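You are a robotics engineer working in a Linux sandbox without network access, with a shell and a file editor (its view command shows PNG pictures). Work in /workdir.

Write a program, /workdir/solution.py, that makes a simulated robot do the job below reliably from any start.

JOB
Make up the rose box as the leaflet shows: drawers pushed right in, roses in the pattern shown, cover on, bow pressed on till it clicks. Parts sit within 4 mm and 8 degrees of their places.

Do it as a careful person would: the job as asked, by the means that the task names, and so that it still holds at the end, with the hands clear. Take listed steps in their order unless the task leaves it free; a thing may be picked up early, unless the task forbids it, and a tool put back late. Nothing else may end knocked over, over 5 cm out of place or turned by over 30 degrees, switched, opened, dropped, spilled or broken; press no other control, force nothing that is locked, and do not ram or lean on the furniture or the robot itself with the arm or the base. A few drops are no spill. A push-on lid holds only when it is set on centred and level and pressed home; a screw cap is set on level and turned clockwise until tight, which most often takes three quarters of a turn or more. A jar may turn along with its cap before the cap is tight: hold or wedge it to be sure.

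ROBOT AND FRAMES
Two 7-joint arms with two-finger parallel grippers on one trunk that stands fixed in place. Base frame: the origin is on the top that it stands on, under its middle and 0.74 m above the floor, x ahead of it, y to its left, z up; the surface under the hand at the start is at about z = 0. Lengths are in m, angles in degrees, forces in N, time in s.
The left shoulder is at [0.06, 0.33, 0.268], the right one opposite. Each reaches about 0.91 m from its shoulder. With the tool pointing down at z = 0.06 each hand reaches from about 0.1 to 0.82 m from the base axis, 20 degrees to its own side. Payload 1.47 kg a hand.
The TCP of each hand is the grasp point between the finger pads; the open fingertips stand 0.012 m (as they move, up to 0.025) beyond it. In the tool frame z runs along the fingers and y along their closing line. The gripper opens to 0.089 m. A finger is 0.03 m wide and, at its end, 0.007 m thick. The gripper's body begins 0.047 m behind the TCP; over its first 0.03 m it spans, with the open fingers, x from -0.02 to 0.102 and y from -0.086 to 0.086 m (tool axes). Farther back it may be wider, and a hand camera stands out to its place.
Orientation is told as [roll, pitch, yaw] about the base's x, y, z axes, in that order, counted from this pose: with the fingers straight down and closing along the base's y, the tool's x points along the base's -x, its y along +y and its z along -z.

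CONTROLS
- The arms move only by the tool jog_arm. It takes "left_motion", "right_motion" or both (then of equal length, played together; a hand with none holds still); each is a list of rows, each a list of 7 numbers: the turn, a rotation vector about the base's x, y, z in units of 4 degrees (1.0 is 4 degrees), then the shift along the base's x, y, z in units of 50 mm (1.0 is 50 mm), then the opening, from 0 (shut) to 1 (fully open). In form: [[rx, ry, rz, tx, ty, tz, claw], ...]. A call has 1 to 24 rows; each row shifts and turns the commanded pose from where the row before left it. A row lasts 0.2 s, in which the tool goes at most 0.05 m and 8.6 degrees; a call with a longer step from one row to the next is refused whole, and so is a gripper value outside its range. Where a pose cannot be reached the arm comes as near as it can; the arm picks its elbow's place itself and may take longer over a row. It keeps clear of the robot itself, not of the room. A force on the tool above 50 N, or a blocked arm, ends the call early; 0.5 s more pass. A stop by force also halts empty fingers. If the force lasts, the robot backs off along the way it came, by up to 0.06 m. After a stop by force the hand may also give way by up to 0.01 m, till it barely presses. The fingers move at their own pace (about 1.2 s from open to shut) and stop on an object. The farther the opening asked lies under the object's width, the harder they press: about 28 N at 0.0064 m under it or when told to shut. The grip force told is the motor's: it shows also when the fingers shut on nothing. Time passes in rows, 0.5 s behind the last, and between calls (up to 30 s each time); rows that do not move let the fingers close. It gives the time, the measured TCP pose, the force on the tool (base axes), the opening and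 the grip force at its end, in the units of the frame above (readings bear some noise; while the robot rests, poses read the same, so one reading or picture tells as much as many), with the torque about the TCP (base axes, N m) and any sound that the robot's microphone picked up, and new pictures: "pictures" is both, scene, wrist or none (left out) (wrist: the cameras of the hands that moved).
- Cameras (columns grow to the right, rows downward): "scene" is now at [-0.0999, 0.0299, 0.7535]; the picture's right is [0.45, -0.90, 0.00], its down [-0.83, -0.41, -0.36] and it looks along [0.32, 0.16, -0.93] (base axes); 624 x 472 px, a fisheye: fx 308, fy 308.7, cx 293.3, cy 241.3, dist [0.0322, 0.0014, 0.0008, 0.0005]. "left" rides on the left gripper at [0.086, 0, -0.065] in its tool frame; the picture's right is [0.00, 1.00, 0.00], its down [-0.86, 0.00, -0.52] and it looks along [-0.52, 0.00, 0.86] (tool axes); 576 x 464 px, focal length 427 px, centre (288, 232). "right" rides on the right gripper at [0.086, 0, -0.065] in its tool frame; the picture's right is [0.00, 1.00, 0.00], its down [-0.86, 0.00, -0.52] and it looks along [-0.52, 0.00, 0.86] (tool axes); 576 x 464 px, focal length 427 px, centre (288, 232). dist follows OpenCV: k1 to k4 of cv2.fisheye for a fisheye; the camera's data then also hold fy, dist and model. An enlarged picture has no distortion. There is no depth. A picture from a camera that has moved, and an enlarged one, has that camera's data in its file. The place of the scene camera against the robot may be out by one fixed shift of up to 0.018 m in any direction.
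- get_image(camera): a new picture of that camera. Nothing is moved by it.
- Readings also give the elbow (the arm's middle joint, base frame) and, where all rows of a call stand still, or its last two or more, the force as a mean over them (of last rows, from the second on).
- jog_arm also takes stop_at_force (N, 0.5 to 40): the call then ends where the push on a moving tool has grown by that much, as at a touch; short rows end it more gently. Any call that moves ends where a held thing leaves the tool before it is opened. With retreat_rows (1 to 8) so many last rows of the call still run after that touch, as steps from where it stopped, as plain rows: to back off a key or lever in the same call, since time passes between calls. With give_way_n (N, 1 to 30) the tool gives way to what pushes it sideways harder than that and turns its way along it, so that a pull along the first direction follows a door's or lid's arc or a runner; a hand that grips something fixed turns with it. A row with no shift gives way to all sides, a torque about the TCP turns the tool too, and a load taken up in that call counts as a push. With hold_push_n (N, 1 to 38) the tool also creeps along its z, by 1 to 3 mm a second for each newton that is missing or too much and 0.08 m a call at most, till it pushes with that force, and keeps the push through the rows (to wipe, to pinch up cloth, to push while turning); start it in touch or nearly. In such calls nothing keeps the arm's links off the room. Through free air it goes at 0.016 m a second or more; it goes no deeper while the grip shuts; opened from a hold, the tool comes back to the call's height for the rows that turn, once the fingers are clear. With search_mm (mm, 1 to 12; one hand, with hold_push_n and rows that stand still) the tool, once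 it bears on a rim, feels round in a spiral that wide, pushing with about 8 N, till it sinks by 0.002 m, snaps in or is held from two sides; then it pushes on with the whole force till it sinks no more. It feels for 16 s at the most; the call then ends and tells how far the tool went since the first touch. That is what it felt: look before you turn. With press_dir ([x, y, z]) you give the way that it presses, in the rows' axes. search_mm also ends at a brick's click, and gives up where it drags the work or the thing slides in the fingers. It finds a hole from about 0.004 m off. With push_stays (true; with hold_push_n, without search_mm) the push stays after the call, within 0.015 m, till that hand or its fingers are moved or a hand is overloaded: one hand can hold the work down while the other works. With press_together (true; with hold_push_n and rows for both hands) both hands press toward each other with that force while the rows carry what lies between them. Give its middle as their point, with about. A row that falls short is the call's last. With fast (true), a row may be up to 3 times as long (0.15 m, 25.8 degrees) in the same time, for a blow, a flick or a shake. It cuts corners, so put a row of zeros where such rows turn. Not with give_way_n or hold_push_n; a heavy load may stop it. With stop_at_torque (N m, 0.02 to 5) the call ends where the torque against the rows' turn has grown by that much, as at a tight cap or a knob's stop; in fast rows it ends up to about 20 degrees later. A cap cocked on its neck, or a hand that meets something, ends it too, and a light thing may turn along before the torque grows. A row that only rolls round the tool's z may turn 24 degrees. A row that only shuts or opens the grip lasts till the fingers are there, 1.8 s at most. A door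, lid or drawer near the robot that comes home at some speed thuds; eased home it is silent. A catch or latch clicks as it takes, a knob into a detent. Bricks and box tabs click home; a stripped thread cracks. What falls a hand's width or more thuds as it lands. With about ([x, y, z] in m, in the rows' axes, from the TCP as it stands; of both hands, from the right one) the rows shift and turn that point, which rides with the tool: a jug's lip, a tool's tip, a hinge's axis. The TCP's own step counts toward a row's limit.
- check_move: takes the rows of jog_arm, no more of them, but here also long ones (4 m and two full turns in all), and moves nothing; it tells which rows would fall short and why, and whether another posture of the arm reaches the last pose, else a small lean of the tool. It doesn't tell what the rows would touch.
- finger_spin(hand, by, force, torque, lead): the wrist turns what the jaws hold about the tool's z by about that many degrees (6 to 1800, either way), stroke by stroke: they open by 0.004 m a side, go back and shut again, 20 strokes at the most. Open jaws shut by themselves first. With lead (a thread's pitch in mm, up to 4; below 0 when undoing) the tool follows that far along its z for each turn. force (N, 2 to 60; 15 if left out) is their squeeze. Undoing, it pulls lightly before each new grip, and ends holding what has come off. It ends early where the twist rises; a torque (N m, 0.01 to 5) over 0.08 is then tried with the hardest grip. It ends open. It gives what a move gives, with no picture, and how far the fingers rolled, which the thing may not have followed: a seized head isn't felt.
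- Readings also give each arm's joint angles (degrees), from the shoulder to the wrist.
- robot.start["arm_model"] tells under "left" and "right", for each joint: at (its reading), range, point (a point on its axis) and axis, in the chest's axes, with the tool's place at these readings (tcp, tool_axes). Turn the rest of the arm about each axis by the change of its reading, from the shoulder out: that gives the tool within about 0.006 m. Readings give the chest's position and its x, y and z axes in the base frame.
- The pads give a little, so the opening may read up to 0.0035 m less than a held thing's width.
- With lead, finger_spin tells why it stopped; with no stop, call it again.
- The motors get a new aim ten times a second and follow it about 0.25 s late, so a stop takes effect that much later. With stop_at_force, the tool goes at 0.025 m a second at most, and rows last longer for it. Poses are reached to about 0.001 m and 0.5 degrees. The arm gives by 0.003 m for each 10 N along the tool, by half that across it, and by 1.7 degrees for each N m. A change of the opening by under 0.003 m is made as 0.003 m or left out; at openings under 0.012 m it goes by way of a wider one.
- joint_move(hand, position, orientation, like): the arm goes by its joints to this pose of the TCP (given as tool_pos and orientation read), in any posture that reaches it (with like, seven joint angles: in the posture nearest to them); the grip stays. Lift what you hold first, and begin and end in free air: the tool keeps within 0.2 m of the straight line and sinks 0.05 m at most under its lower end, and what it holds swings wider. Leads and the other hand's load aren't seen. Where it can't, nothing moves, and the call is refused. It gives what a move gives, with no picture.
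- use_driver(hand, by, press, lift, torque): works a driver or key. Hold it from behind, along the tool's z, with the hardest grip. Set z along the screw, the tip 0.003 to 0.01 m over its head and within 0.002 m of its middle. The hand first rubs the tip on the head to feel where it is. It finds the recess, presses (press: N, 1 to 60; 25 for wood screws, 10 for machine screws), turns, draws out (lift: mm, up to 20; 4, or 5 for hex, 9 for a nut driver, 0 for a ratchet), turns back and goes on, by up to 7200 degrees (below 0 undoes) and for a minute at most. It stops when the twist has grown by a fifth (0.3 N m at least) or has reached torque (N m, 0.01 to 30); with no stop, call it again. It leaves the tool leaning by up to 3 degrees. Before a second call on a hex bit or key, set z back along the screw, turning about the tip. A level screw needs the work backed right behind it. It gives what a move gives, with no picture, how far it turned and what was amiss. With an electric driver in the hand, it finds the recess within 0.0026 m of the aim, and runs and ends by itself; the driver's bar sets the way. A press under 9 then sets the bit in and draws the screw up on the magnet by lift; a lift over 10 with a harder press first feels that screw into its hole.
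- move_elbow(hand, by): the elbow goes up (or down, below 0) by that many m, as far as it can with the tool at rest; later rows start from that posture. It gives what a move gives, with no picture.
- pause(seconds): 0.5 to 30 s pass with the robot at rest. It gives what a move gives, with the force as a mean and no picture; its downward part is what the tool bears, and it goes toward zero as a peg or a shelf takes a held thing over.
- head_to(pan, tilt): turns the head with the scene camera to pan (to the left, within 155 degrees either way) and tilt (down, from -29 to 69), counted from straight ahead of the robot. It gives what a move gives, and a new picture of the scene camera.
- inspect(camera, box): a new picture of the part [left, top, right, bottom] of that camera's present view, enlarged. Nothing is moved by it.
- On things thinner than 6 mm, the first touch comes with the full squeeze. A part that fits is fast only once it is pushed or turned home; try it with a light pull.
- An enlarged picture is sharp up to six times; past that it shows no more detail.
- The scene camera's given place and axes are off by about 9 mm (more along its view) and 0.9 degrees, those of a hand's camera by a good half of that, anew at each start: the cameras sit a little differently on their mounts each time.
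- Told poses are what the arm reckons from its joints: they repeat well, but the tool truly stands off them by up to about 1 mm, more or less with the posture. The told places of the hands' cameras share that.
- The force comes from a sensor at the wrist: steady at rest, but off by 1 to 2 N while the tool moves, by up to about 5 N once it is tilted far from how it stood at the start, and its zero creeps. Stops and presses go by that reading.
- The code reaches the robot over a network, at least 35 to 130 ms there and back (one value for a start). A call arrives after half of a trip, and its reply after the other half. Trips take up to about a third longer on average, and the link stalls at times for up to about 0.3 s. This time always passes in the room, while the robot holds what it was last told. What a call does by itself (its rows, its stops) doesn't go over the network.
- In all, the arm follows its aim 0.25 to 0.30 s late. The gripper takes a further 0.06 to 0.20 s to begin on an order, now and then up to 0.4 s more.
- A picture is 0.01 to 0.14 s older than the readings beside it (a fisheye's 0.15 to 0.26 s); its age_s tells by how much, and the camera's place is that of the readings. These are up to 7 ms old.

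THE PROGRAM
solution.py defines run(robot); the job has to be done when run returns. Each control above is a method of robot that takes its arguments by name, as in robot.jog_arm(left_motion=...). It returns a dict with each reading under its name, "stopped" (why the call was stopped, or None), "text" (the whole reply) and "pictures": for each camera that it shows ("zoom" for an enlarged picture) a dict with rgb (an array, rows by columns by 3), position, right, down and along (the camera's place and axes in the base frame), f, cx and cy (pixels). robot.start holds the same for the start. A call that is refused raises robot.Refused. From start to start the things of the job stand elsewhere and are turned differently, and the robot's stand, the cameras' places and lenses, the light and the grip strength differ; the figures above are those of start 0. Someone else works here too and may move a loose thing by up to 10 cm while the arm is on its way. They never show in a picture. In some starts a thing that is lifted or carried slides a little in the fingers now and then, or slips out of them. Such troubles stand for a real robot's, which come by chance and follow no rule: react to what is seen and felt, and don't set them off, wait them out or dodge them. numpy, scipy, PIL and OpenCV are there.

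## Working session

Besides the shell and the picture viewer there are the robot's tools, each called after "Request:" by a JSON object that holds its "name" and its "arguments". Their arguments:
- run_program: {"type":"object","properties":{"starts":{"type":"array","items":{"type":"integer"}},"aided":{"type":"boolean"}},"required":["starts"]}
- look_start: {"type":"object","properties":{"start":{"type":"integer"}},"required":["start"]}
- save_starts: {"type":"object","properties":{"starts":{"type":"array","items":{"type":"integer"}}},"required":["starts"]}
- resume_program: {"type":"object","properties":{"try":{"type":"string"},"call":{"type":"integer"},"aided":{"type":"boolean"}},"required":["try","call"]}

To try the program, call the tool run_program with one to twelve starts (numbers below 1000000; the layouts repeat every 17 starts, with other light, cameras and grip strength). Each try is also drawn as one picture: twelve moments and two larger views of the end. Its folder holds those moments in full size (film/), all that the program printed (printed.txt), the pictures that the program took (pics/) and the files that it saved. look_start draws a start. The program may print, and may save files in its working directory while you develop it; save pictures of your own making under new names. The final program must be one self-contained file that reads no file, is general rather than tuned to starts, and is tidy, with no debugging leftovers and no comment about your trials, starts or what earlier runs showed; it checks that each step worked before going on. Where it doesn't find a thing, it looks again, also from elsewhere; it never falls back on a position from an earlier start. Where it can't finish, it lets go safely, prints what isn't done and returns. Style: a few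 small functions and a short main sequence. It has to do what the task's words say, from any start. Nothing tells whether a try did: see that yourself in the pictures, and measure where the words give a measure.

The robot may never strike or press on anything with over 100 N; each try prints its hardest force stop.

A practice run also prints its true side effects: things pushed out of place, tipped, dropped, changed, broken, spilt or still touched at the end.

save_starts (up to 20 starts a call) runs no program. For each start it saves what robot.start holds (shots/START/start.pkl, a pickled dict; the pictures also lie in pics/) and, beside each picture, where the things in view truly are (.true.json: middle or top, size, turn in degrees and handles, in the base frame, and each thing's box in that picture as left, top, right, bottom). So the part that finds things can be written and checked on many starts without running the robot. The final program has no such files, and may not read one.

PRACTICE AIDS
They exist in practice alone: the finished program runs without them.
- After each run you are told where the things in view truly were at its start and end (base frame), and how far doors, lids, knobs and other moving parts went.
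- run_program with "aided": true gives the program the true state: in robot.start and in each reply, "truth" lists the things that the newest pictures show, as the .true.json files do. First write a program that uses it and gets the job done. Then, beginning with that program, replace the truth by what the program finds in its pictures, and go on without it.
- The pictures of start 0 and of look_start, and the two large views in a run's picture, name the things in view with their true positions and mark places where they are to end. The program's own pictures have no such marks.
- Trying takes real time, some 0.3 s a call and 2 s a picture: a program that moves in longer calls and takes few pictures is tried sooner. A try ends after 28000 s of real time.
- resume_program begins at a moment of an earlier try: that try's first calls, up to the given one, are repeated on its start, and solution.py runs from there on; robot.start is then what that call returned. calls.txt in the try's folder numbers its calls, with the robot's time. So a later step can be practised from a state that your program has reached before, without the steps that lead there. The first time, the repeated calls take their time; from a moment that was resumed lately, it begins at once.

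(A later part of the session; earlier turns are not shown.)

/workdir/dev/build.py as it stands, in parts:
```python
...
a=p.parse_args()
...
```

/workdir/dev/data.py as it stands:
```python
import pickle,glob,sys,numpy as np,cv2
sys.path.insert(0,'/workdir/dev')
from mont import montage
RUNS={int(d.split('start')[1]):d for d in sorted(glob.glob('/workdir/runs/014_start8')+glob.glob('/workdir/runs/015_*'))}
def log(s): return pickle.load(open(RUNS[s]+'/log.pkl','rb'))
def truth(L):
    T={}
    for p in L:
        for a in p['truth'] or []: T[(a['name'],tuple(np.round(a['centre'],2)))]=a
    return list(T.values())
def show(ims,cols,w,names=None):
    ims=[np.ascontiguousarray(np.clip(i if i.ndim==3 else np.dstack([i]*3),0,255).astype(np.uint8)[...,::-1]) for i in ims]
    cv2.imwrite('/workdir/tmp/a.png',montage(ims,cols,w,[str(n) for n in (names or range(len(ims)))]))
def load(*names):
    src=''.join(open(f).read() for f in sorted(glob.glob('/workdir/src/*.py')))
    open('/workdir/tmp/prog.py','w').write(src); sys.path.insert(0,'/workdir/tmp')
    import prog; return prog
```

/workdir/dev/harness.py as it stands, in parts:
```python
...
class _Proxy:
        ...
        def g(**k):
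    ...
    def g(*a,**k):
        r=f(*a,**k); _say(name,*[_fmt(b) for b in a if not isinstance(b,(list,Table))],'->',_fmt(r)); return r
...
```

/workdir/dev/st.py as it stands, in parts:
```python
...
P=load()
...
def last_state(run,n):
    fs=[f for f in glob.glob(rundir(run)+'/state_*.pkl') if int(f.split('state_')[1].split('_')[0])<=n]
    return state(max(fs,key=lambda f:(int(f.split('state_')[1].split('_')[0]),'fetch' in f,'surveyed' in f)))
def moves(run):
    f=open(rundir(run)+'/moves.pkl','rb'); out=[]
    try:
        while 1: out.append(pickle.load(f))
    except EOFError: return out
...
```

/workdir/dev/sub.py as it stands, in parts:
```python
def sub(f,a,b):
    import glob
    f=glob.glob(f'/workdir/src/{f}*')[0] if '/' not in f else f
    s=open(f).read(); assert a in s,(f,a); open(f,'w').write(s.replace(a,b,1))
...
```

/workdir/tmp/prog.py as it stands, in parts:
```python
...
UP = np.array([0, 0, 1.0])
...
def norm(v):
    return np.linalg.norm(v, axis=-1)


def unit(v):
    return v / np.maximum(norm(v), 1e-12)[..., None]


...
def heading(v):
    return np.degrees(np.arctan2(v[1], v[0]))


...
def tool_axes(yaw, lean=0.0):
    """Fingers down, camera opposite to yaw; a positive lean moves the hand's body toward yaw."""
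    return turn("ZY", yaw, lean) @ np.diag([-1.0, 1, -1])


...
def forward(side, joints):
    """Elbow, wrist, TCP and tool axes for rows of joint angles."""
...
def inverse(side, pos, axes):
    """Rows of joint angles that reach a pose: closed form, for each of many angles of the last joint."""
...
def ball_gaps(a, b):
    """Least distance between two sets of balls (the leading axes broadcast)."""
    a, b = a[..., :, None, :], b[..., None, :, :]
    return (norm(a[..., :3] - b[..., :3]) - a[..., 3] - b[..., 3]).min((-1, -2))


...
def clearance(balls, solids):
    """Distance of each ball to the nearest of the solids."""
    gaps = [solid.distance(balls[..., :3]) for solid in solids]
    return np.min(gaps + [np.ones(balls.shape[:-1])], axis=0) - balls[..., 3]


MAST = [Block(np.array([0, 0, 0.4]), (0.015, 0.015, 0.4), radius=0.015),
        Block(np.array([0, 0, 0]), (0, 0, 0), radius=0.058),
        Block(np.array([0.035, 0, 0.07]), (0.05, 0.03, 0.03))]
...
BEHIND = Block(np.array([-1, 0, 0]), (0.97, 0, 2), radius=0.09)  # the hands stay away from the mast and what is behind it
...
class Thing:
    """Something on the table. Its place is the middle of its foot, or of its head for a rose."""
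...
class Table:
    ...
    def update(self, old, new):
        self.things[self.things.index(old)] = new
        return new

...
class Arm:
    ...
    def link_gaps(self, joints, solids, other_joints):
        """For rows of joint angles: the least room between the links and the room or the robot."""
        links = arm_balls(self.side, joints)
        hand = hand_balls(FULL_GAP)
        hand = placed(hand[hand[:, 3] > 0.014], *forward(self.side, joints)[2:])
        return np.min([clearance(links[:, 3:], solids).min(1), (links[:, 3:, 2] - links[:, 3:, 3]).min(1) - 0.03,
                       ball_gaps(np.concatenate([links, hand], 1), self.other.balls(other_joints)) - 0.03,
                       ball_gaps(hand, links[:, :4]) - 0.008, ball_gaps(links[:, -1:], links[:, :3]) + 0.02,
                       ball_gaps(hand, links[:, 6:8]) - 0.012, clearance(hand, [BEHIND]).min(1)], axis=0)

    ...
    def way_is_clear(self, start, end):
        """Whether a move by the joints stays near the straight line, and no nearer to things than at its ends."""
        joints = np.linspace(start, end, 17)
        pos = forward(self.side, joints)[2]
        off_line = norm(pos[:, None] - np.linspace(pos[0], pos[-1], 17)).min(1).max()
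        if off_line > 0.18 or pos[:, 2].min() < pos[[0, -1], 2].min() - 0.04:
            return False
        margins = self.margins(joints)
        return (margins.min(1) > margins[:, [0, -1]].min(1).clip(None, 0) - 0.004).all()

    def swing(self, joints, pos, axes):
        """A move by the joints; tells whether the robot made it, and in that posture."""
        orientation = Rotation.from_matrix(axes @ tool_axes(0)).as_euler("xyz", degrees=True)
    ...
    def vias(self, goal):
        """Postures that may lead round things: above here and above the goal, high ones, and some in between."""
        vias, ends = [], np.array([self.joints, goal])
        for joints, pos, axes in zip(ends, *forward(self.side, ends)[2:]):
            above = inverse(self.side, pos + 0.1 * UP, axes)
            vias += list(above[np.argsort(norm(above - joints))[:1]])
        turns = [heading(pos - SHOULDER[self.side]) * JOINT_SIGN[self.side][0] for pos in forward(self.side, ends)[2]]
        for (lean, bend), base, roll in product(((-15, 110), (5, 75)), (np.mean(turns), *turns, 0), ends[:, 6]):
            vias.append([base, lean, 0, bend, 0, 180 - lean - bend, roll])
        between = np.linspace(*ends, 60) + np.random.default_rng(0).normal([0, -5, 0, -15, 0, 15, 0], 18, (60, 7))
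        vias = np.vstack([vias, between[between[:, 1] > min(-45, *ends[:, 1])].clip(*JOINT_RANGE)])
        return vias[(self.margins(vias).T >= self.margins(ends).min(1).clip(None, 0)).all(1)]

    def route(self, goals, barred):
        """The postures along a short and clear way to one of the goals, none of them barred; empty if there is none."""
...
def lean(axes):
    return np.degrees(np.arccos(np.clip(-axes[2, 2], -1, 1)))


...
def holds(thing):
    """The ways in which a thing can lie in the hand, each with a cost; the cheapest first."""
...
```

```bash
cd /workdir && cat src/30_survey.py && cat dev/build.py dev/sub.py && cat dev/ed.py | head -20
```

```text
# ---------------------------------------------------------------- looking over the table

class Bench:
    """The robot with its two arms and its scene camera, and what it knows of the table."""

    def __init__(self, robot):
        self.robot, self.table, self.camera = robot, Table(), Camera()
        readings = dict(robot.start)
        self.arms = [Arm(side, robot, readings, self.table) for side in ("right", "left")]
        self.arms[0].other, self.arms[1].other = self.arms[::-1]
        self.calibrated = False

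    free_arms = property(lambda self: [arm for arm in self.arms if not arm.held])
    filled = property(lambda self: self.table.box.filled if self.table.box else set())

    def rest(self):
        for arm in sorted(self.arms, key=lambda arm: arm.pos[2]):
            arm.choose_home()
            arm.rest()

    def scene(self):
        """The table from above, joined from three enlarged pictures of the scene camera."""
        picture = self.robot.head_to(pan=10, tilt=58)["pictures"]["scene"]
        view, tiles = View(Camera(), picture), []
        for y in (-0.28, 0.14, 0.58):
            ray = unit([0.36, y, 0] - view.eye) @ view.axes
            middle = view.centre + view.focal * np.arccos(ray[2]) * unit(ray[:2])
            box = np.r_[(middle - 145).clip(0), np.minimum(middle + 145, np.subtract(picture["rgb"].shape[1::-1], 1))]
            tiles.append(self.robot.inspect(camera="scene", box=box.astype(int).tolist())["pictures"]["zoom"])
        view = View(self.camera, flatten(tiles))
        hide_robot(view, self.arms)
        return view


def side_looks(arms, box, side):
    """Moves that show the box's top and its front (side 1) or its back (side -1)."""
    yaws = box.yaw + 90 * side + np.array([0, 15, -15, 30, -30])
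    return look_moves(arms, box.place([0, -0.03 * side, 0.05]), 0.27, (52, 45), yaws)


def learn_box(bench):
    """Calibrates both hands' cameras on the holes of the box, and finds on which side its slots are."""
    table, evidence = bench.table, 0.0
    for arm in bench.arms:
        sightings = []
        for side in (0, 1, -1, 2):
            box = table.box
            if side in (1, -1):
                view = look(side_looks([arm], box, side))
            elif len(sightings) < 3:
                yaws = heading(arm.axes[:, 0]) + np.arange(-120, 121, 30) if side else range(0, 360, 30)
                view = look(look_moves([arm], box.place([0, 0, FOAM_Z]), 0.25, (59, 50) if side else (88, 72), yaws))
            else:
                break
            box = view and refine([view], box, 0.12)
            holes = find_holes(view, box) if box else {}
            if len(holes) >= 6:
                sightings.append((view, list(holes), view.pixels(np.array(list(holes.values())))))
                box = table.update(table.box, calibrate(arm.camera, sightings, box))
            if box and box.score > 0.25:
                evidence += slot_evidence(view, box) - slot_evidence(view, box.turned(180))
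    if evidence == 0:
        raise Trouble("the box and its slots are not to be seen")
    table.update(table.box, table.box.turned(0 if evidence > 0 else 180))
    bench.calibrated = True


def locate_leaflet(table, scene):
    leaflet = refine([scene], find(scene, Thing("leaflet", MIDDLE), 0.6, [0])[0], 0.04)
    table.things = [thing for thing in table.things if thing.kind != "leaflet"] + [refine([scene], leaflet)]


def locate_box(bench, scene):
    """Finds the box, and moves the scene camera's view to where the hands' cameras see it."""
    table = bench.table
    box = replace(table.box or Thing("box", MIDDLE), pos=MIDDLE)
    table.things = [refine([scene], find(scene, box, 0.6, range(-90, 90, 3))[0])]
    rough = table.box
    locate_leaflet(table, scene)
    if not bench.calibrated:
        table.find_walls(scene)
        table.map_clutter([scene], keep=False)
        bench.rest()
        learn_box(bench)
    else:
        box, holes = track_box(table, look(look_moves(bench.arms, rough.place([0, 0, FOAM_Z]), 0.28)))
        box.filled.difference_update(holes)
    scene.camera.mount[3:6] += (table.box.pos - rough.pos) @ scene.told_axes
    locate_leaflet(table, scene)


def track_box(table, view, least=0.15):
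    """Follows the box in a hand's picture; gives it, with the holes that show empty."""
    box = view and refine([view], table.box, 0.12)
    if not box or box.score < least:
        raise Trouble("the box is not where it was")
    holes = find_holes(view, box)
    return table.update(table.box, fit_to_holes(box, holes) if holes else box), holes


def sweep(bench, views, most):
    """Adds hands' pictures of those parts of the table that none of the views shows."""
    table = bench.table
    grid = table.grid + 0.03 * UP
    unseen = (clearance(np.insert(grid, 3, 0.015, -1), table.solids()) > 0) & (abs(grid[..., 0] - 0.28) < 0.3)
    unseen &= np.min([norm(grid[..., :2] - shoulder[:2]) for shoulder in SHOULDER.values()], axis=0) < 0.7
    unseen &= norm(grid - table.box.pos) < 0.62
    for view in views:
        unseen &= view.sample("seen", grid) < 0.5
    for _ in range(most):
        patches = ndimage.binary_opening(unseen, np.ones((7, 7)))
        if not patches.any():
            return
        spot = grid[patches][ndimage.gaussian_filter(patches * 1.0, 14)[patches].argmax()]
        view = look(move for distance in (0.38, 0.3) for move in look_moves(bench.arms, spot, distance, (80, 65)))
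        unseen &= norm(grid - spot) > 0.06
        if view:
            views.append(view)
            unseen &= ndimage.minimum_filter(view.sample("seen", grid), 5) < 0.5


def guesses_in(view, kind, table):
    """Where things of a kind may be in a view of the table."""
    middle = at_height(view.onto(view.eye + view.axes[:, 2], 0), 0) if view.picture["along"][2] > -1 else MIDDLE
    reach = 0.62 if middle is MIDDLE else 0.3
    if kind in COLOURS:
        return search([view], rose_poses(kind, middle, 0, 30), reach, 0.003, 7)
    if kind == "cover":
        pegs = search([view], [Thing("peg", middle)], reach, 0.002, 3)
        return [find(view, Thing(kind, at_height(peg.pos, 0)), 0.012, range(-90, 90, 2))[0] for peg in pegs]
    yaws = {"drawer": range(-180, 180, 10), "rack": range(-90, 90, 4), "bow": [0]}[kind]
    on_top = find(view, table.box.seat(BOW), 0.08, yaws) if kind == "bow" and COVER in table.box.filled else []
    return on_top + find(view, Thing(kind, middle), reach, yaws, 3)


def sight(table, views, thing):
    """A thing as some close views show it, or None if it isn't there."""
    if thing.is_rose:
        seen = refine_rose(views, thing, table.floor)
    elif thing.kind == "cover":
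        peg = refine(views, Thing("peg", thing.pos))  # unless a lamp's glare hides it
        seen = refine(views, thing) if peg.score < 0.6 else refine(views, replace(thing, pos=peg.pos), 0.003)
    else:
        seen = refine(views, thing)
    return seen if seen.score > LEAST_SCORE[thing.kind] else None


def examine(bench, views, guess):
    """Checks a guess in hands' pictures from close by, taken now if need be; a good one stands where none can be had."""
    middle = guess.pos if guess.is_rose else guess.pos + 0.03 * UP
    radius, distance = {"cover": (0.07, 0.3), "rack": (0.07, 0.32)}.get(guess.kind, (0.035, 0.25))
    close = [view for view in views if norm(view.eye - middle) < distance + 0.09 and view.shows(middle, radius)
             and unit(view.eye - middle)[2] > 0.78]
    for needed in range(1, 3 if guess.is_rose and bench.table.floor(middle) != RACK_Z else 2):
        if len(close) < needed:
            yaws = heading(close[0].eye - middle) + np.arange(-90, 91, 30) if close else range(0, 360, 30)
            view = look(look_moves(bench.arms, middle, distance, (62, 72) if close else (88, 72, 59, 45), yaws))
            close += [view] * bool(view)
            views += [view] * bool(view)
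        if not close:
            return guess if guess.score >= LEAST_SCORE[guess.kind] else None
        close.sort(key=lambda view: norm(view.eye - middle))
        guess = sight(bench.table, close[:needed], guess)
        if not guess:
            return None
    return guess


def gather(bench, views, kind, count, earlier):
    """Puts up to so many things of a kind on the table's list, trying the likeliest places first."""
    table = bench.table
    guesses = [guess for view in views for guess in guesses_in(view, kind, table)]
    guesses += [replace(thing, score=LEAST_SCORE[kind]) for thing in earlier if thing.kind == kind]
    tried = []
    for guess in sorted(guesses, key=lambda guess: -guess.score):
        if len(table.all(kind)) >= count or len(tried) >= count + 3 or guess.score < 0.7 * LEAST_SCORE[kind]:
            break
        if is_new(table, guess) and all(norm(guess.pos - place) > 0.03 for place in tried):
            thing = examine(bench, views, guess)
            tried.append(guess.pos)
            if thing and is_new(table, thing):
                table.things.append(thing)


def is_new(table, thing):
    """Whether a thing could be at its place, given what is already known to be on the table."""
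    kinds = COLOURS if thing.is_rose else [thing.kind]
    known = [other for other in table.things + table.box.contents() if other.kind in kinds]
    if any(norm((other.pos - thing.pos)[:2]) < 0.03 for other in known):
        return False
    leaflet = table.all("leaflet")[0].local(thing.pos)
    behind = leaflet[0] > 0.025 and abs(leaflet[1]) < 0.2
    stray = thing.kind == "rack" and norm(thing.pos - table.box.pos) > 0.55
    return not (behind or stray) and clearance(np.r_[thing.pos, 0], STAND + table.walls) > 0 and thing.pos[0] > -0.05


def wanted(bench):
    """How many things of each kind should be loose on the table."""
    counts = Counter(["rack"] + [SEATS[number][0] for number in bench.table.box.open_seats(range(len(SEATS)))])
    counts.subtract(arm.held.kind for arm in bench.arms if arm.held)
    return {kind: counts[kind] for kind in ("rack", "cover", "drawer", "bow", "purple", "red", "white")}


def survey(bench):
    """Finds everything anew: first from above, then with the hands' cameras."""
    table, earlier, first = bench.table, bench.table.things, not bench.table.known.any()
    bench.rest()
    scene = bench.scene()
    locate_box(bench, scene)
    views, more = [scene], []
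    sweep(bench, views, 4 * first)
    for thorough in (False, True):
        for kind, count in wanted(bench).items():
            if thorough and len(table.all(kind)) < count and not more:
                more = views[1:]
                sweep(bench, more, 10)
                views = [scene] + more
            if len(table.all(kind)) < count:
                table.map_clutter([scene], keep=False)
                gather(bench, views, kind, count, earlier)
    align(scene, [thing for thing in table.things if thing.kind != "leaflet"])
    locate_leaflet(table, scene)
    if first:
        table.find_walls(scene)
    table.map_clutter(views)
"""build.py [--final] [--resume pkl] [--only code] [--trace a,b]"""
import argparse,glob
p=argparse.ArgumentParser(); p.add_argument('--final',action='store_true'); p.add_argument('--resume',default=''); p.add_argument('--only',default=''); p.add_argument('--trace',default=''); p.add_argument('--abort',action='store_true')
a=p.parse_args()
src=''.join(open(f).read() for f in sorted(glob.glob('/workdir/src/*.py')))
if a.final: src=''.join(l for l in src.splitlines(True) if not l.lstrip().startswith('_say(')); assert '_say' not in src and '_err' not in src
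if not a.final:
    import os
    if a.only.endswith('.py'): a.only=open(a.only).read()
    src+=f"\n_RESUME={(os.path.abspath(a.resume) if a.resume else '')!r}; _ONLY={a.only!r}; _ABORT={a.abort}; _TRACE={[t for t in a.trace.split(',') if t]!r}\n"+open('/workdir/dev/harness.py').read()
open('/workdir/solution.py','w').write(src); compile(src,'solution.py','exec'); print(len(src.split('\n')),'lines')
def sub(f,a,b):
    import glob
    f=glob.glob(f'/workdir/src/{f}*')[0] if '/' not in f else f
    s=open(f).read(); assert a in s,(f,a); open(f,'w').write(s.replace(a,b,1))
def cut(f,a,b,new):
    """replace from the start of a up to (not including) b"""
    import glob
    f=glob.glob(f'/workdir/src/{f}*')[0] if '/' not in f else f
    s=open(f).read(); i=s.index(a); j=s.index(b,i+1) if b else len(s); open(f,'w').write(s[:i]+new+s[j:])
from sub import *
# the columns hide nothing that stands in front of them
sub('20','''        chain = np.r_[[[*SHOULDER[self.side][:2], 0, 0.06]], arm_balls(self.side, self.joints)[0], hand[[4, 3, 0]]]
        for link in range(4 if own else len(chain) - 1):''','''        chain = np.r_[arm_balls(self.side, self.joints)[0], hand[[4, 3, 0]]]
        for link in range(3 if own else len(chain) - 1):''')
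sub('15','''        """The same view with some things marked as not seen."""''','''        """The same view with some things and the arms' columns marked as not seen."""''')
sub('15','''+ [0, 0, 0, margin])
        return view''','''+ [0, 0, 0, margin])
        for column in COLUMNS:
            view.hide(column.corners())
        return view''')
cut('10','STAND = [Block','BEHIND =','''MAST = [Block(np.array([0, 0, 0.4]), (0.015, 0.015, 0.4), radius=0.015),
        Block(np.array([0, 0, 0]), (0, 0, 0), radius=0.058),
        Block(np.array([0.035, 0, 0.07]), (0.05, 0.03, 0.03))]
COLUMNS = [Block(at_height(shoulder, z), (0, 0, z), radius=radius)
           for shoulder in SHOULDER.values() for z, radius in ((0, 0.068), (0.13, 0.056))]
STAND = MAST + COLUMNS
''')
sub('20','for solid in STAND[:3]:','for solid in MAST:')
sub('20','''    gaps = np.minimum(clearance(balls, solids), balls[:, 2] - balls[:, 3] + 0.003)''',
```

```bash
cd /workdir && cat dev/k16.py; cat dev/st.py | head -60; cat dev/k9.py; ls runs | tail -12
```

```text
from st import *
import os
if not os.path.exists('/workdir/tmp/jm.pkl') or len(sys.argv)>1:
    rows=[]
    for d in sorted(glob.glob('/workdir/runs/02[4-9]*')+glob.glob('/workdir/runs/0[3-9]*')):
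        if not glob.glob(d+'/moves.pkl'): continue
        run=d.split('/')[-1]; last={}; prev=None
        for m in moves(run):
            s=m['side']; q=np.array(m['r'][s+'_joint angles'])
            if m['name']=='joint_move' and 'like' in m['k'] and s in last and prev:
                rows.append(dict(run=run,n=m['n'],s=s,a=last[s],b=q,like=np.array(m['k']['like']),dt=m['r']['time']-prev['r']['time'],gap=m['n']-prev['n'],stop=bool(m['r']['stopped']),pn=prev['name']))
            for s in('left','right'): last[s]=np.array(m['r'][s+'_joint angles'])
            prev=m
    pickle.dump(rows,open('/workdir/tmp/jm.pkl','wb'))
rows=pickle.load(open('/workdir/tmp/jm.pkl','rb'))
def feats(r,b):
    J=np.linspace(r['a'],b,33); _,w,pos,ax=P.forward(r['s'],J); line=np.linspace(pos[0],pos[-1],33)
    return dict(dq=abs(b-r['a']).max(),near=P.norm(pos[:,None]-line).min(1).max(),same=P.norm(pos-line).max(),sink=pos[[0,-1],2].min()-pos[:,2].min(),length=P.norm(np.diff(pos,axis=0)).sum())
R=[r for r in rows if r['gap']==1 and not r['stop']]
F=[feats(r,r['b']) for r in R]; dt=np.array([r['dt'] for r in R])
dq=np.array([f['dq'] for f in F]); im=np.full((500,900,3),255,np.uint8)
for x,y,f in zip(dq,dt,F): cv2.circle(im,(int(x*3),int(499-y*40)),2,(0,0,255) if f['near']>0.12 else (0,0,0),-1)
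cv2.imwrite('/workdir/tmp/a.png',im)
for r in rows:
    if r['run']=='036_start16' and r['n']==356 or r['run']=='035_start16' and r['n']==59: print(r['dt'],{k:round(v,3) for k,v in feats(r,r['like']).items()}, P.forward(r['s'],r['like'])[2])
import sys,pickle,json,glob,numpy as np,cv2
sys.path.insert(0,'/workdir/dev')
from data import load,show
P=load()
P._say=print; P._fmt=lambda l:[t.kind for t in l]; P._err=lambda t:t.kind
def state(f):
    b=pickle.load(open(f,'rb'))
    for k,v in dict(struck=[],move=None,failed=[],box_place=b.__dict__.get("box_place")).items(): b.table.__dict__.setdefault(k,v)
    t=b.table
    for a in b.arms: a.__dict__.setdefault('clicked',False)
    while len(t.walls)<3: t.walls.append(P.wall(((1,0,0),(0,1,0),(0,-1,0))[len(t.walls)],2))
    if t.grid.shape[0]>200:
        for k in('grid','known','clutter','to_clutter','to_unknown'): setattr(t,k,getattr(t,k)[72:258].copy())
        t.eye=np.array([-0.1,0.03,0.75])
    for t in b.table.things+b.table.reserved+[a.held for a in b.arms if a.held]: t.__dict__.setdefault('ajar',{})
    return b
def plot(b,extra=(),scale=1):
    t=b.table; g=t.grid
    im=np.full(g.shape,255,np.uint8); im[~t.known]=(190,190,190); im[t.clutter]=(0,0,0)
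    col={'box':(0,150,0),'drawer':(255,0,255),'cover':(0,150,255),'bow':(220,200,0),'rack':(140,80,0),'red':(255,0,0),'white':(100,200,200),'purple':(120,0,200),'leaflet':(255,150,150),'lane':(0,255,0)}
    for w in t.walls+P.STAND: im[w.distance(g+[0,0,0.02])<0]=(120,120,120)
    for th in list(t.things)+list(extra):
        for z in (0.01,0.05,0.1)[:3 if th.kind=='leaflet' else 2]:
            im[P.clearance(np.insert(g+[0,0,z],3,0.003,-1),th.solids())<0]=col[th.kind]
    return im[3:168][::-1,::-1]
def pic(path):
    d=json.load(open(path[:-4]+'.json')); d['rgb']=cv2.imread(path)[...,::-1].copy(); return d
import re
def rundir(run): return glob.glob(f'/workdir/runs/{run}*')[0]
def official(run,n):
    """number in calls.txt of harness call n"""
    return n-sum(int(m.group(1))<=n for m in re.finditer(r'\[(\d+) \d+s\] REFUSED',open(rundir(run)+'/log.txt').read()))
def pictures(run):
    """{harness call: file}"""
    d=rundir(run); log=open(d+'/log.txt').read()
    ref={int(m.group(1)) for m in re.finditer(r'\[(\d+) \d+s\] REFUSED',log)}
    fs=[f for f in sorted(glob.glob(d+'/pics/*.png'),key=lambda f:int(f.split('/')[-1].split('_')[0])) if not f.split('/')[-1].startswith('000')]
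    if glob.glob(d+'/shots.txt'): return dict(zip(map(int,open(d+'/shots.txt').read().split()),fs[-len(open(d+'/shots.txt').read().split()):]))
    out={}; n=0
    for l in open(d+'/calls.txt').read().strip().split('\n'):
        n+=1
        while n in ref: n+=1
        if l.split()[-1] in('get_image','inspect','head_to'): out[n]=fs[len(out)]
    return out
def last_state(run,n):
    fs=[f for f in glob.glob(rundir(run)+'/state_*.pkl') if int(f.split('state_')[1].split('_')[0])<=n]
    return state(max(fs,key=lambda f:(int(f.split('state_')[1].split('_')[0]),'fetch' in f,'surveyed' in f)))
def moves(run):
    f=open(rundir(run)+'/moves.pkl','rb'); out=[]
    try:
        while 1: out.append(pickle.load(f))
    except EOFError: return out
def view_at(run,n):
    """bench state and masked view of the newest picture at harness call n"""
    ps=pictures(run); k=max(k for k in ps if k<=n); b=last_state(run,k)
    for m in moves(run):
        if m['n']<=k: b.arms[0].readings.update(m['r'])
    arm=[a for a in b.arms if a.side in ps[k]][0]; v=P.View(arm.camera,pic(ps[k])); P.hide_robot(v,b.arms); return b,arm,v
def overlay(v,things,im=None):
    im=v.picture['rgb'].copy() if im is None else im
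"""dry run of make_room + fetch decisions"""
from k1 import *
import time,faulthandler,os
faulthandler.dump_traceback_later(int(os.environ.get("T",250)),exit=True)
def rest(b):
    for a in b.arms:
        a.choose_home(); j=a.home.postures[0]; pos,ax=[p[0] for p in P.forward(a.side,j)[2:]]
        a.readings.update({a.side+'_joint angles':j,a.side+'_tool_pos':pos,a.side+'_orientation':P.Rotation.from_matrix(ax@P.tool_axes(0)).as_euler('xyz',degrees=True)})
def f(t): return f'{t.kind}({t.pos[0]:.2f},{t.pos[1]:.2f} t{t.tilt:.0f} y{t.yaw:.0f})'
P._err=f; P._fmt=lambda l:[f(t) for t in l]
def say(*a):
    if a[0]=='plan' and a[4]<3.5: return
    print('  ',*a)
P._say=say
def take(plan):
    plan.arm.table.things.remove(plan.thing); plan.arm.held=plan.held; return True
def put_down(arm,goal):
    if not P.best_move(P.put_moves(arm,arm.held,goal)): return False
    arm.held=None; arm.table.things.append(goal if goal.tilt<95 else P.replace(goal,axes=goal.axes@P.turn('Y',-15))); return True
def drag_box(table,arms,goal): table.box_place=table.box.pos if table.box_place is None else table.box_place; print('   drag',(goal-table.box.pos).round(3)); table.update(table.box,table.box.moved(goal-table.box.pos))
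def fit(arm,seats):
    for s in P.seats_for(arm.held,seats):
        if P.best_move(P.seat_moves(arm,arm.held,s)): arm.table.box.filled.add(s); arm.held=None; return True
    return False
real_begin=P.begin
def begin(moves,ignore=()):
    m=P.best_move(moves,ignore); t=ignore[0]; print('   nudge by',m.arm.side,round(m.cost,1)); d=m.poses[2][0]-m.poses[1][0]
    m.arm.table.update(t,t.moved(d-0.012*P.unit(d)))
P.take,P.put_down,P.drag_box,P.fit,P.begin=take,put_down,drag_box,fit,begin
P.look_at_box=lambda *a:None; P.survey=lambda b:None
def dry(b):
    for k in range(5):
        try: P.assemble(b); print('   DONE'); return
        except P.Trouble as t: print('   TROUBLE',t)
if __name__=='__main__':
    for run,b,v in scenes():
        if any(a in run for a in sys.argv[1:]):
            t0=time.time(); print(run); P.locate_leaflet(b.table,v); b.table.find_walls(v); b.table.known[:]=b.table.clutter[:]=False; b.table.map_clutter([v]); rest(b); dry(b); print('  ',round(time.time()-t0),'s')
035_start12
035_start14
035_start16
035_start6
035_start7
035_start8
036_start0
036_start14
036_start16
036_start3
036_start7
036_start9
```

```bash
cd /workdir/dev && cat > k17.py <<'EOF'
from st import *
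rows=[]
for d in sorted(glob.glob('/workdir/runs/03[1-9]*')):
    if not glob.glob(d+'/moves.pkl'): continue
    run=d.split('/')[-1]; last={}; prev=None
    for m in moves(run):
        s=m['side']; q=np.array(m['r'][s+'_joint angles'])
        if m['name']=='joint_move' and 'like' in m['k'] and s in last and prev:
            gap=m['r'][s+'_finger_gap']; gf=m['r'].get(s+'_grasp_force',0)
            rows.append(dict(run=run,n=m['n'],s=s,a=last[s],b=q,like=np.array(m['k']['like']),dt=m['r']['time']-prev['r']['time'],gap=m['n']-prev['n'],stop=bool(m['r']['stopped']),held=gf>5 and gap>0.004))
        for s in('left','right'): last[s]=np.array(m['r'][s+'_joint angles'])
        prev=m
H=[r for r in rows if r['held']]
def dev(r):
    J=np.linspace(r['a'],r['like'],17); g=P.forward(r['s'],J)[3][:,2,:]
    return P.norm(g-P.unit(np.linspace(g[0],g[-1],17))).max(), abs(g[:,1]).max()
D=np.array([dev(r) for r in H]); print(len(rows),len(H))
print(np.percentile(D[:,0],[50,75,90,95,99,100]).round(2))
for r,d in sorted(zip(H,D),key=lambda x:-x[1][0])[:25]:
    print(r['run'],r['n'],r['s'],d.round(2),'dq',abs(r['like']-r['a']).max().round(),'dt',round(r['dt'],1),r['stop'],abs(r['b']-r['like']).max().round())
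EOF
python3 k17.py
```

```text
3103 424
[0.03 0.06 0.19 0.32 0.71 0.79]
035_start6 458 right [0.79 0.59] dq 201.0 dt 5.2 False 1.0
035_start7 467 left [0.76 0.66] dq 176.0 dt 4.6 False 0.0
034_start16 430 right [0.73 0.68] dq 141.0 dt 4.1 False 1.0
035_start6 444 left [0.73 0.71] dq 175.0 dt 4.3 False 3.0
034_start11 443 left [0.71 0.65] dq 164.0 dt 4.8 False 3.0
036_start16 356 left [0.7  0.58] dq 197.0 dt 3.0 True 115.0
034_start10 496 left [0.69 0.58] dq 201.0 dt 5.1 False 0.0
034_start10 481 right [0.68 0.64] dq 202.0 dt 5.3 False 4.0
031_start4 465 left [0.68 0.56] dq 145.0 dt 5.4 False 5.0
034_start10 256 left [0.52 0.44] dq 121.0 dt 3.4 False 3.0
035_start8 388 left [0.51 0.38] dq 277.0 dt 6.4 False 3.0
034_start10 273 left [0.51 0.42] dq 148.0 dt 4.0 False 0.0
034_start16 474 left [0.48 0.46] dq 102.0 dt 3.2 False 1.0
034_start16 659 right [0.43 0.37] dq 135.0 dt 3.6 False 2.0
036_start16 341 left [0.42 0.3 ] dq 216.0 dt 5.1 False 9.0
031_start4 498 left [0.39 0.34] dq 134.0 dt 3.5 False 4.0
035_start7 482 left [0.36 0.32] dq 117.0 dt 3.6 False 0.0
031_start8 212 left [0.36 0.28] dq 76.0 dt 2.7 False 0.0
034_start11 473 right [0.35 0.31] dq 85.0 dt 2.8 False 1.0
036_start9 401 right [0.35 0.34] dq 112.0 dt 3.1 False 1.0
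031_start4 482 right [0.34 0.47] dq 101.0 dt 3.3 False 1.0
033_start6 95 right [0.32 0.28] dq 191.0 dt 4.4 False 12.0
033_start6 107 right [0.32 0.28] dq 191.0 dt 4.4 False 12.0
033_start6 83 right [0.32 0.28] dq 191.0 dt 4.5 False 11.0
035_start6 232 left [0.32 0.3 ] dq 115.0 dt 3.4 False 0.0
```

```bash
cd /workdir/dev && cat > ed.py <<'EOF'
from sub import *
sub('20','''        """Whether a move by the joints stays near the straight line, and no nearer to things than at its ends."""
        joints = np.linspace(start, end, 17)
        pos = forward(self.side, joints)[2]
        off_line = norm(pos[:, None] - np.linspace(pos[0], pos[-1], 17)).min(1).max()
        if off_line > 0.18 or pos[:, 2].min() < pos[[0, -1], 2].min() - 0.04:
            return False
''','''        """Whether a move by the joints stays near the straight line, and no nearer to things than at its ends.

        Nor may it rock what the hand holds: the robot would then take a way of its own.
        """
        joints = np.linspace(start, end, 17)
        _, _, pos, axes = forward(self.side, joints)
        off_line = norm(pos[:, None] - np.linspace(pos[0], pos[-1], 17)).min(1).max()
        rocking = norm(axes[:, 2] - unit(np.linspace(axes[0, 2], axes[-1, 2], 17))).max()
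        if off_line > 0.18 or pos[:, 2].min() < pos[[0, -1], 2].min() - 0.04 or self.held and rocking > 0.22:
            return False
''')
sub('20','''            above = inverse(self.side, pos + 0.1 * UP, axes)
            vias += list(above[np.argsort(norm(above - joints))[:1]])
''','''            for frame in [axes] + [tool_axes(heading(-axes[:, 0]))] * bool(self.held):
                above = inverse(self.side, pos + 0.1 * UP, frame)
                vias += list(above[np.argsort(norm(above - joints))[:1]])
''')
sub('20','''ball_gaps(hand, links[:, 6:8]) - 0.012, clearance(hand, [BEHIND]).min(1)], axis=0)''','''ball_gaps(hand, links[:, 6:8]) - 0.012, clearance(hand, [BEHIND]).min(1),
                       clearance(links[:, 3:], MAST).min(1) - 0.025], axis=0)''')
EOF
python3 ed.py && python3 build.py --abort && cat > k18.py <<'EOF'
from st import *
import time
for spec in sys.argv[1:]:
    run,n=spec.split(':'); n=int(n); b=last_state(run,n); ms=moves(run)
    for m in ms:
        if m['n']<n: b.arms[0].readings.update(m['r'])
    m=[m for m in ms if m['n']==n][0]; arm=[a for a in b.arms if a.side==m['side']][0]
    arm.held=P.holds(P.Thing('red',np.zeros(3)))[0][1]
    b.table.things=[t for t in b.table.things if not(t.is_rose and P.norm((t.pos-arm.pos)[:2])<0.04)]
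    t0=time.time(); way=arm.route(np.array([m['k']['like']]),[])
    print(spec,round(time.time()-t0,1),'s',arm.joints.round())
    for w in way: print('      ',np.round(w),P.forward(arm.side,w)[2][0].round(2),round(P.lean(P.forward(arm.side,w)[3][0])))
EOF
python3 k18.py 035_start6:458 035_start7:467 034_start16:430 035_start6:444 034_start11:443 036_start16:356 034_start10:496 034_start10:481 031_start4:465 034_start10:256 035_start8:388 034_start16:474
```

```text
2252 lines
035_start6:458 0.0 s [ 57.  39.  -8.  91. -29. 101. 149.]
       [ 53.  -6. -20. 124.  -2.  62. 126.] [ 0.43 -0.09  0.22] 0
       [ 68. -27.  -7. 146.  -3.  61. -52.] [ 0.22 -0.05  0.21] 0
035_start7:467 0.0 s [ 22.  -8.  14. 153. -65.  54. 136.]
       [ -3. -12.   9. 130. -59.  68.  23.] [0.5  0.46 0.31] 56
       [ 17.  17.  21. 114. -28.  76. -40.] [0.45 0.14 0.13] 30
034_start16:430 0.0 s [ 51.  24.  -8.  89. -26.  94. 135.]
       [ 24.   4.   2. 100. -34. 100.  39.] [ 0.48 -0.28  0.34] 41
       [ 43.  15.  32. 120. -17.  99.  -6.] [ 0.19 -0.07  0.15] 51
035_start6:444 0.0 s [ 67.  14. -37. 131. -59.  50. 129.]
       [ 78.  33. -35.  97. -27.  75.  35.] [0.5  0.05 0.17] 48
       [ 83.  62. -52.  55.  19.  98. -46.] [ 0.43 -0.12  0.13] 32
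034_start11:443 0.0 s [  11.  -30.   31.  141.   36.   90. -144.]
       [-22.  -8.  54. 134.  32.  86. -68.] [0.24 0.08 0.18] 41
       [-34. -25.  40. 161.  46.  88.  20.] [0.2  0.18 0.13] 50
036_start16:356 0.1 s [ 47.  24. -22. 119. -49.  74. 139.]
       [ 27.  -3. -23. 121.  -1.  62.  88.] [0.51 0.31 0.22] 0
       [108.  -7. -49. 125.  -6.  59. -58.] [ 0.3  -0.04  0.21] 0
034_start10:496 0.0 s [   1.   29.   40.  120.   64.   47. -131.]
       [-15. -13.  34. 124.  31.  58. -64.] [0.47 0.1  0.28] 23
       [ 16. -26.  44. 138.  20.  63.  70.] [ 0.22 -0.    0.21] 0
034_start10:481 0.0 s [  -1.  -10.    3.  149.   30.   74. -150.]
       [-45. -39.  29. 138.  42.  55.   9.] [ 0.48 -0.35  0.34] 32
       [-31. -19.  43. 154.  69.  57.  52.] [ 0.37 -0.14  0.13] 40
031_start4:465 0.0 s [  20.  -41.  -53.  160.  -14.   86. -147.]
       [  59.  -21.  -25.  141.  -40.   98. -119.] [0.33 0.33 0.23] 49
       [ 84.  -4.  -8. 141. -14.  82.  -2.] [0.17 0.12 0.13] 41
034_start10:256 0.0 s [ 73.  30. -11.  86.  27. 108.  27.]
       [ 46.  18.   7.  82.  25. 111. -48.] [ 0.24 -0.08  0.32] 42
       [-25. -12.  21.  99.   4.  92. -94.] [0.47 0.33 0.41] 0
035_start8:388 0.0 s [ -42.  -38.  -41.  155.   -7.   82. -143.]
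       [-27. -68. -32. 156. -18.  86. -40.] [0.16 0.51 0.24] 12
       [ 37. -68.  -5. 166.  -4.  82. 134.] [0.21 0.24 0.21] 0
034_start16:474 0.0 s [ 32.   7.  51. 110. -18.  93. -22.]
       [ 10.   6.  35. 100.  -9.  87. -99.] [0.4  0.03 0.28] 13
       [  36.   38.   36.   99.   26.   71. -124.] [ 0.13 -0.19  0.13] 50
```

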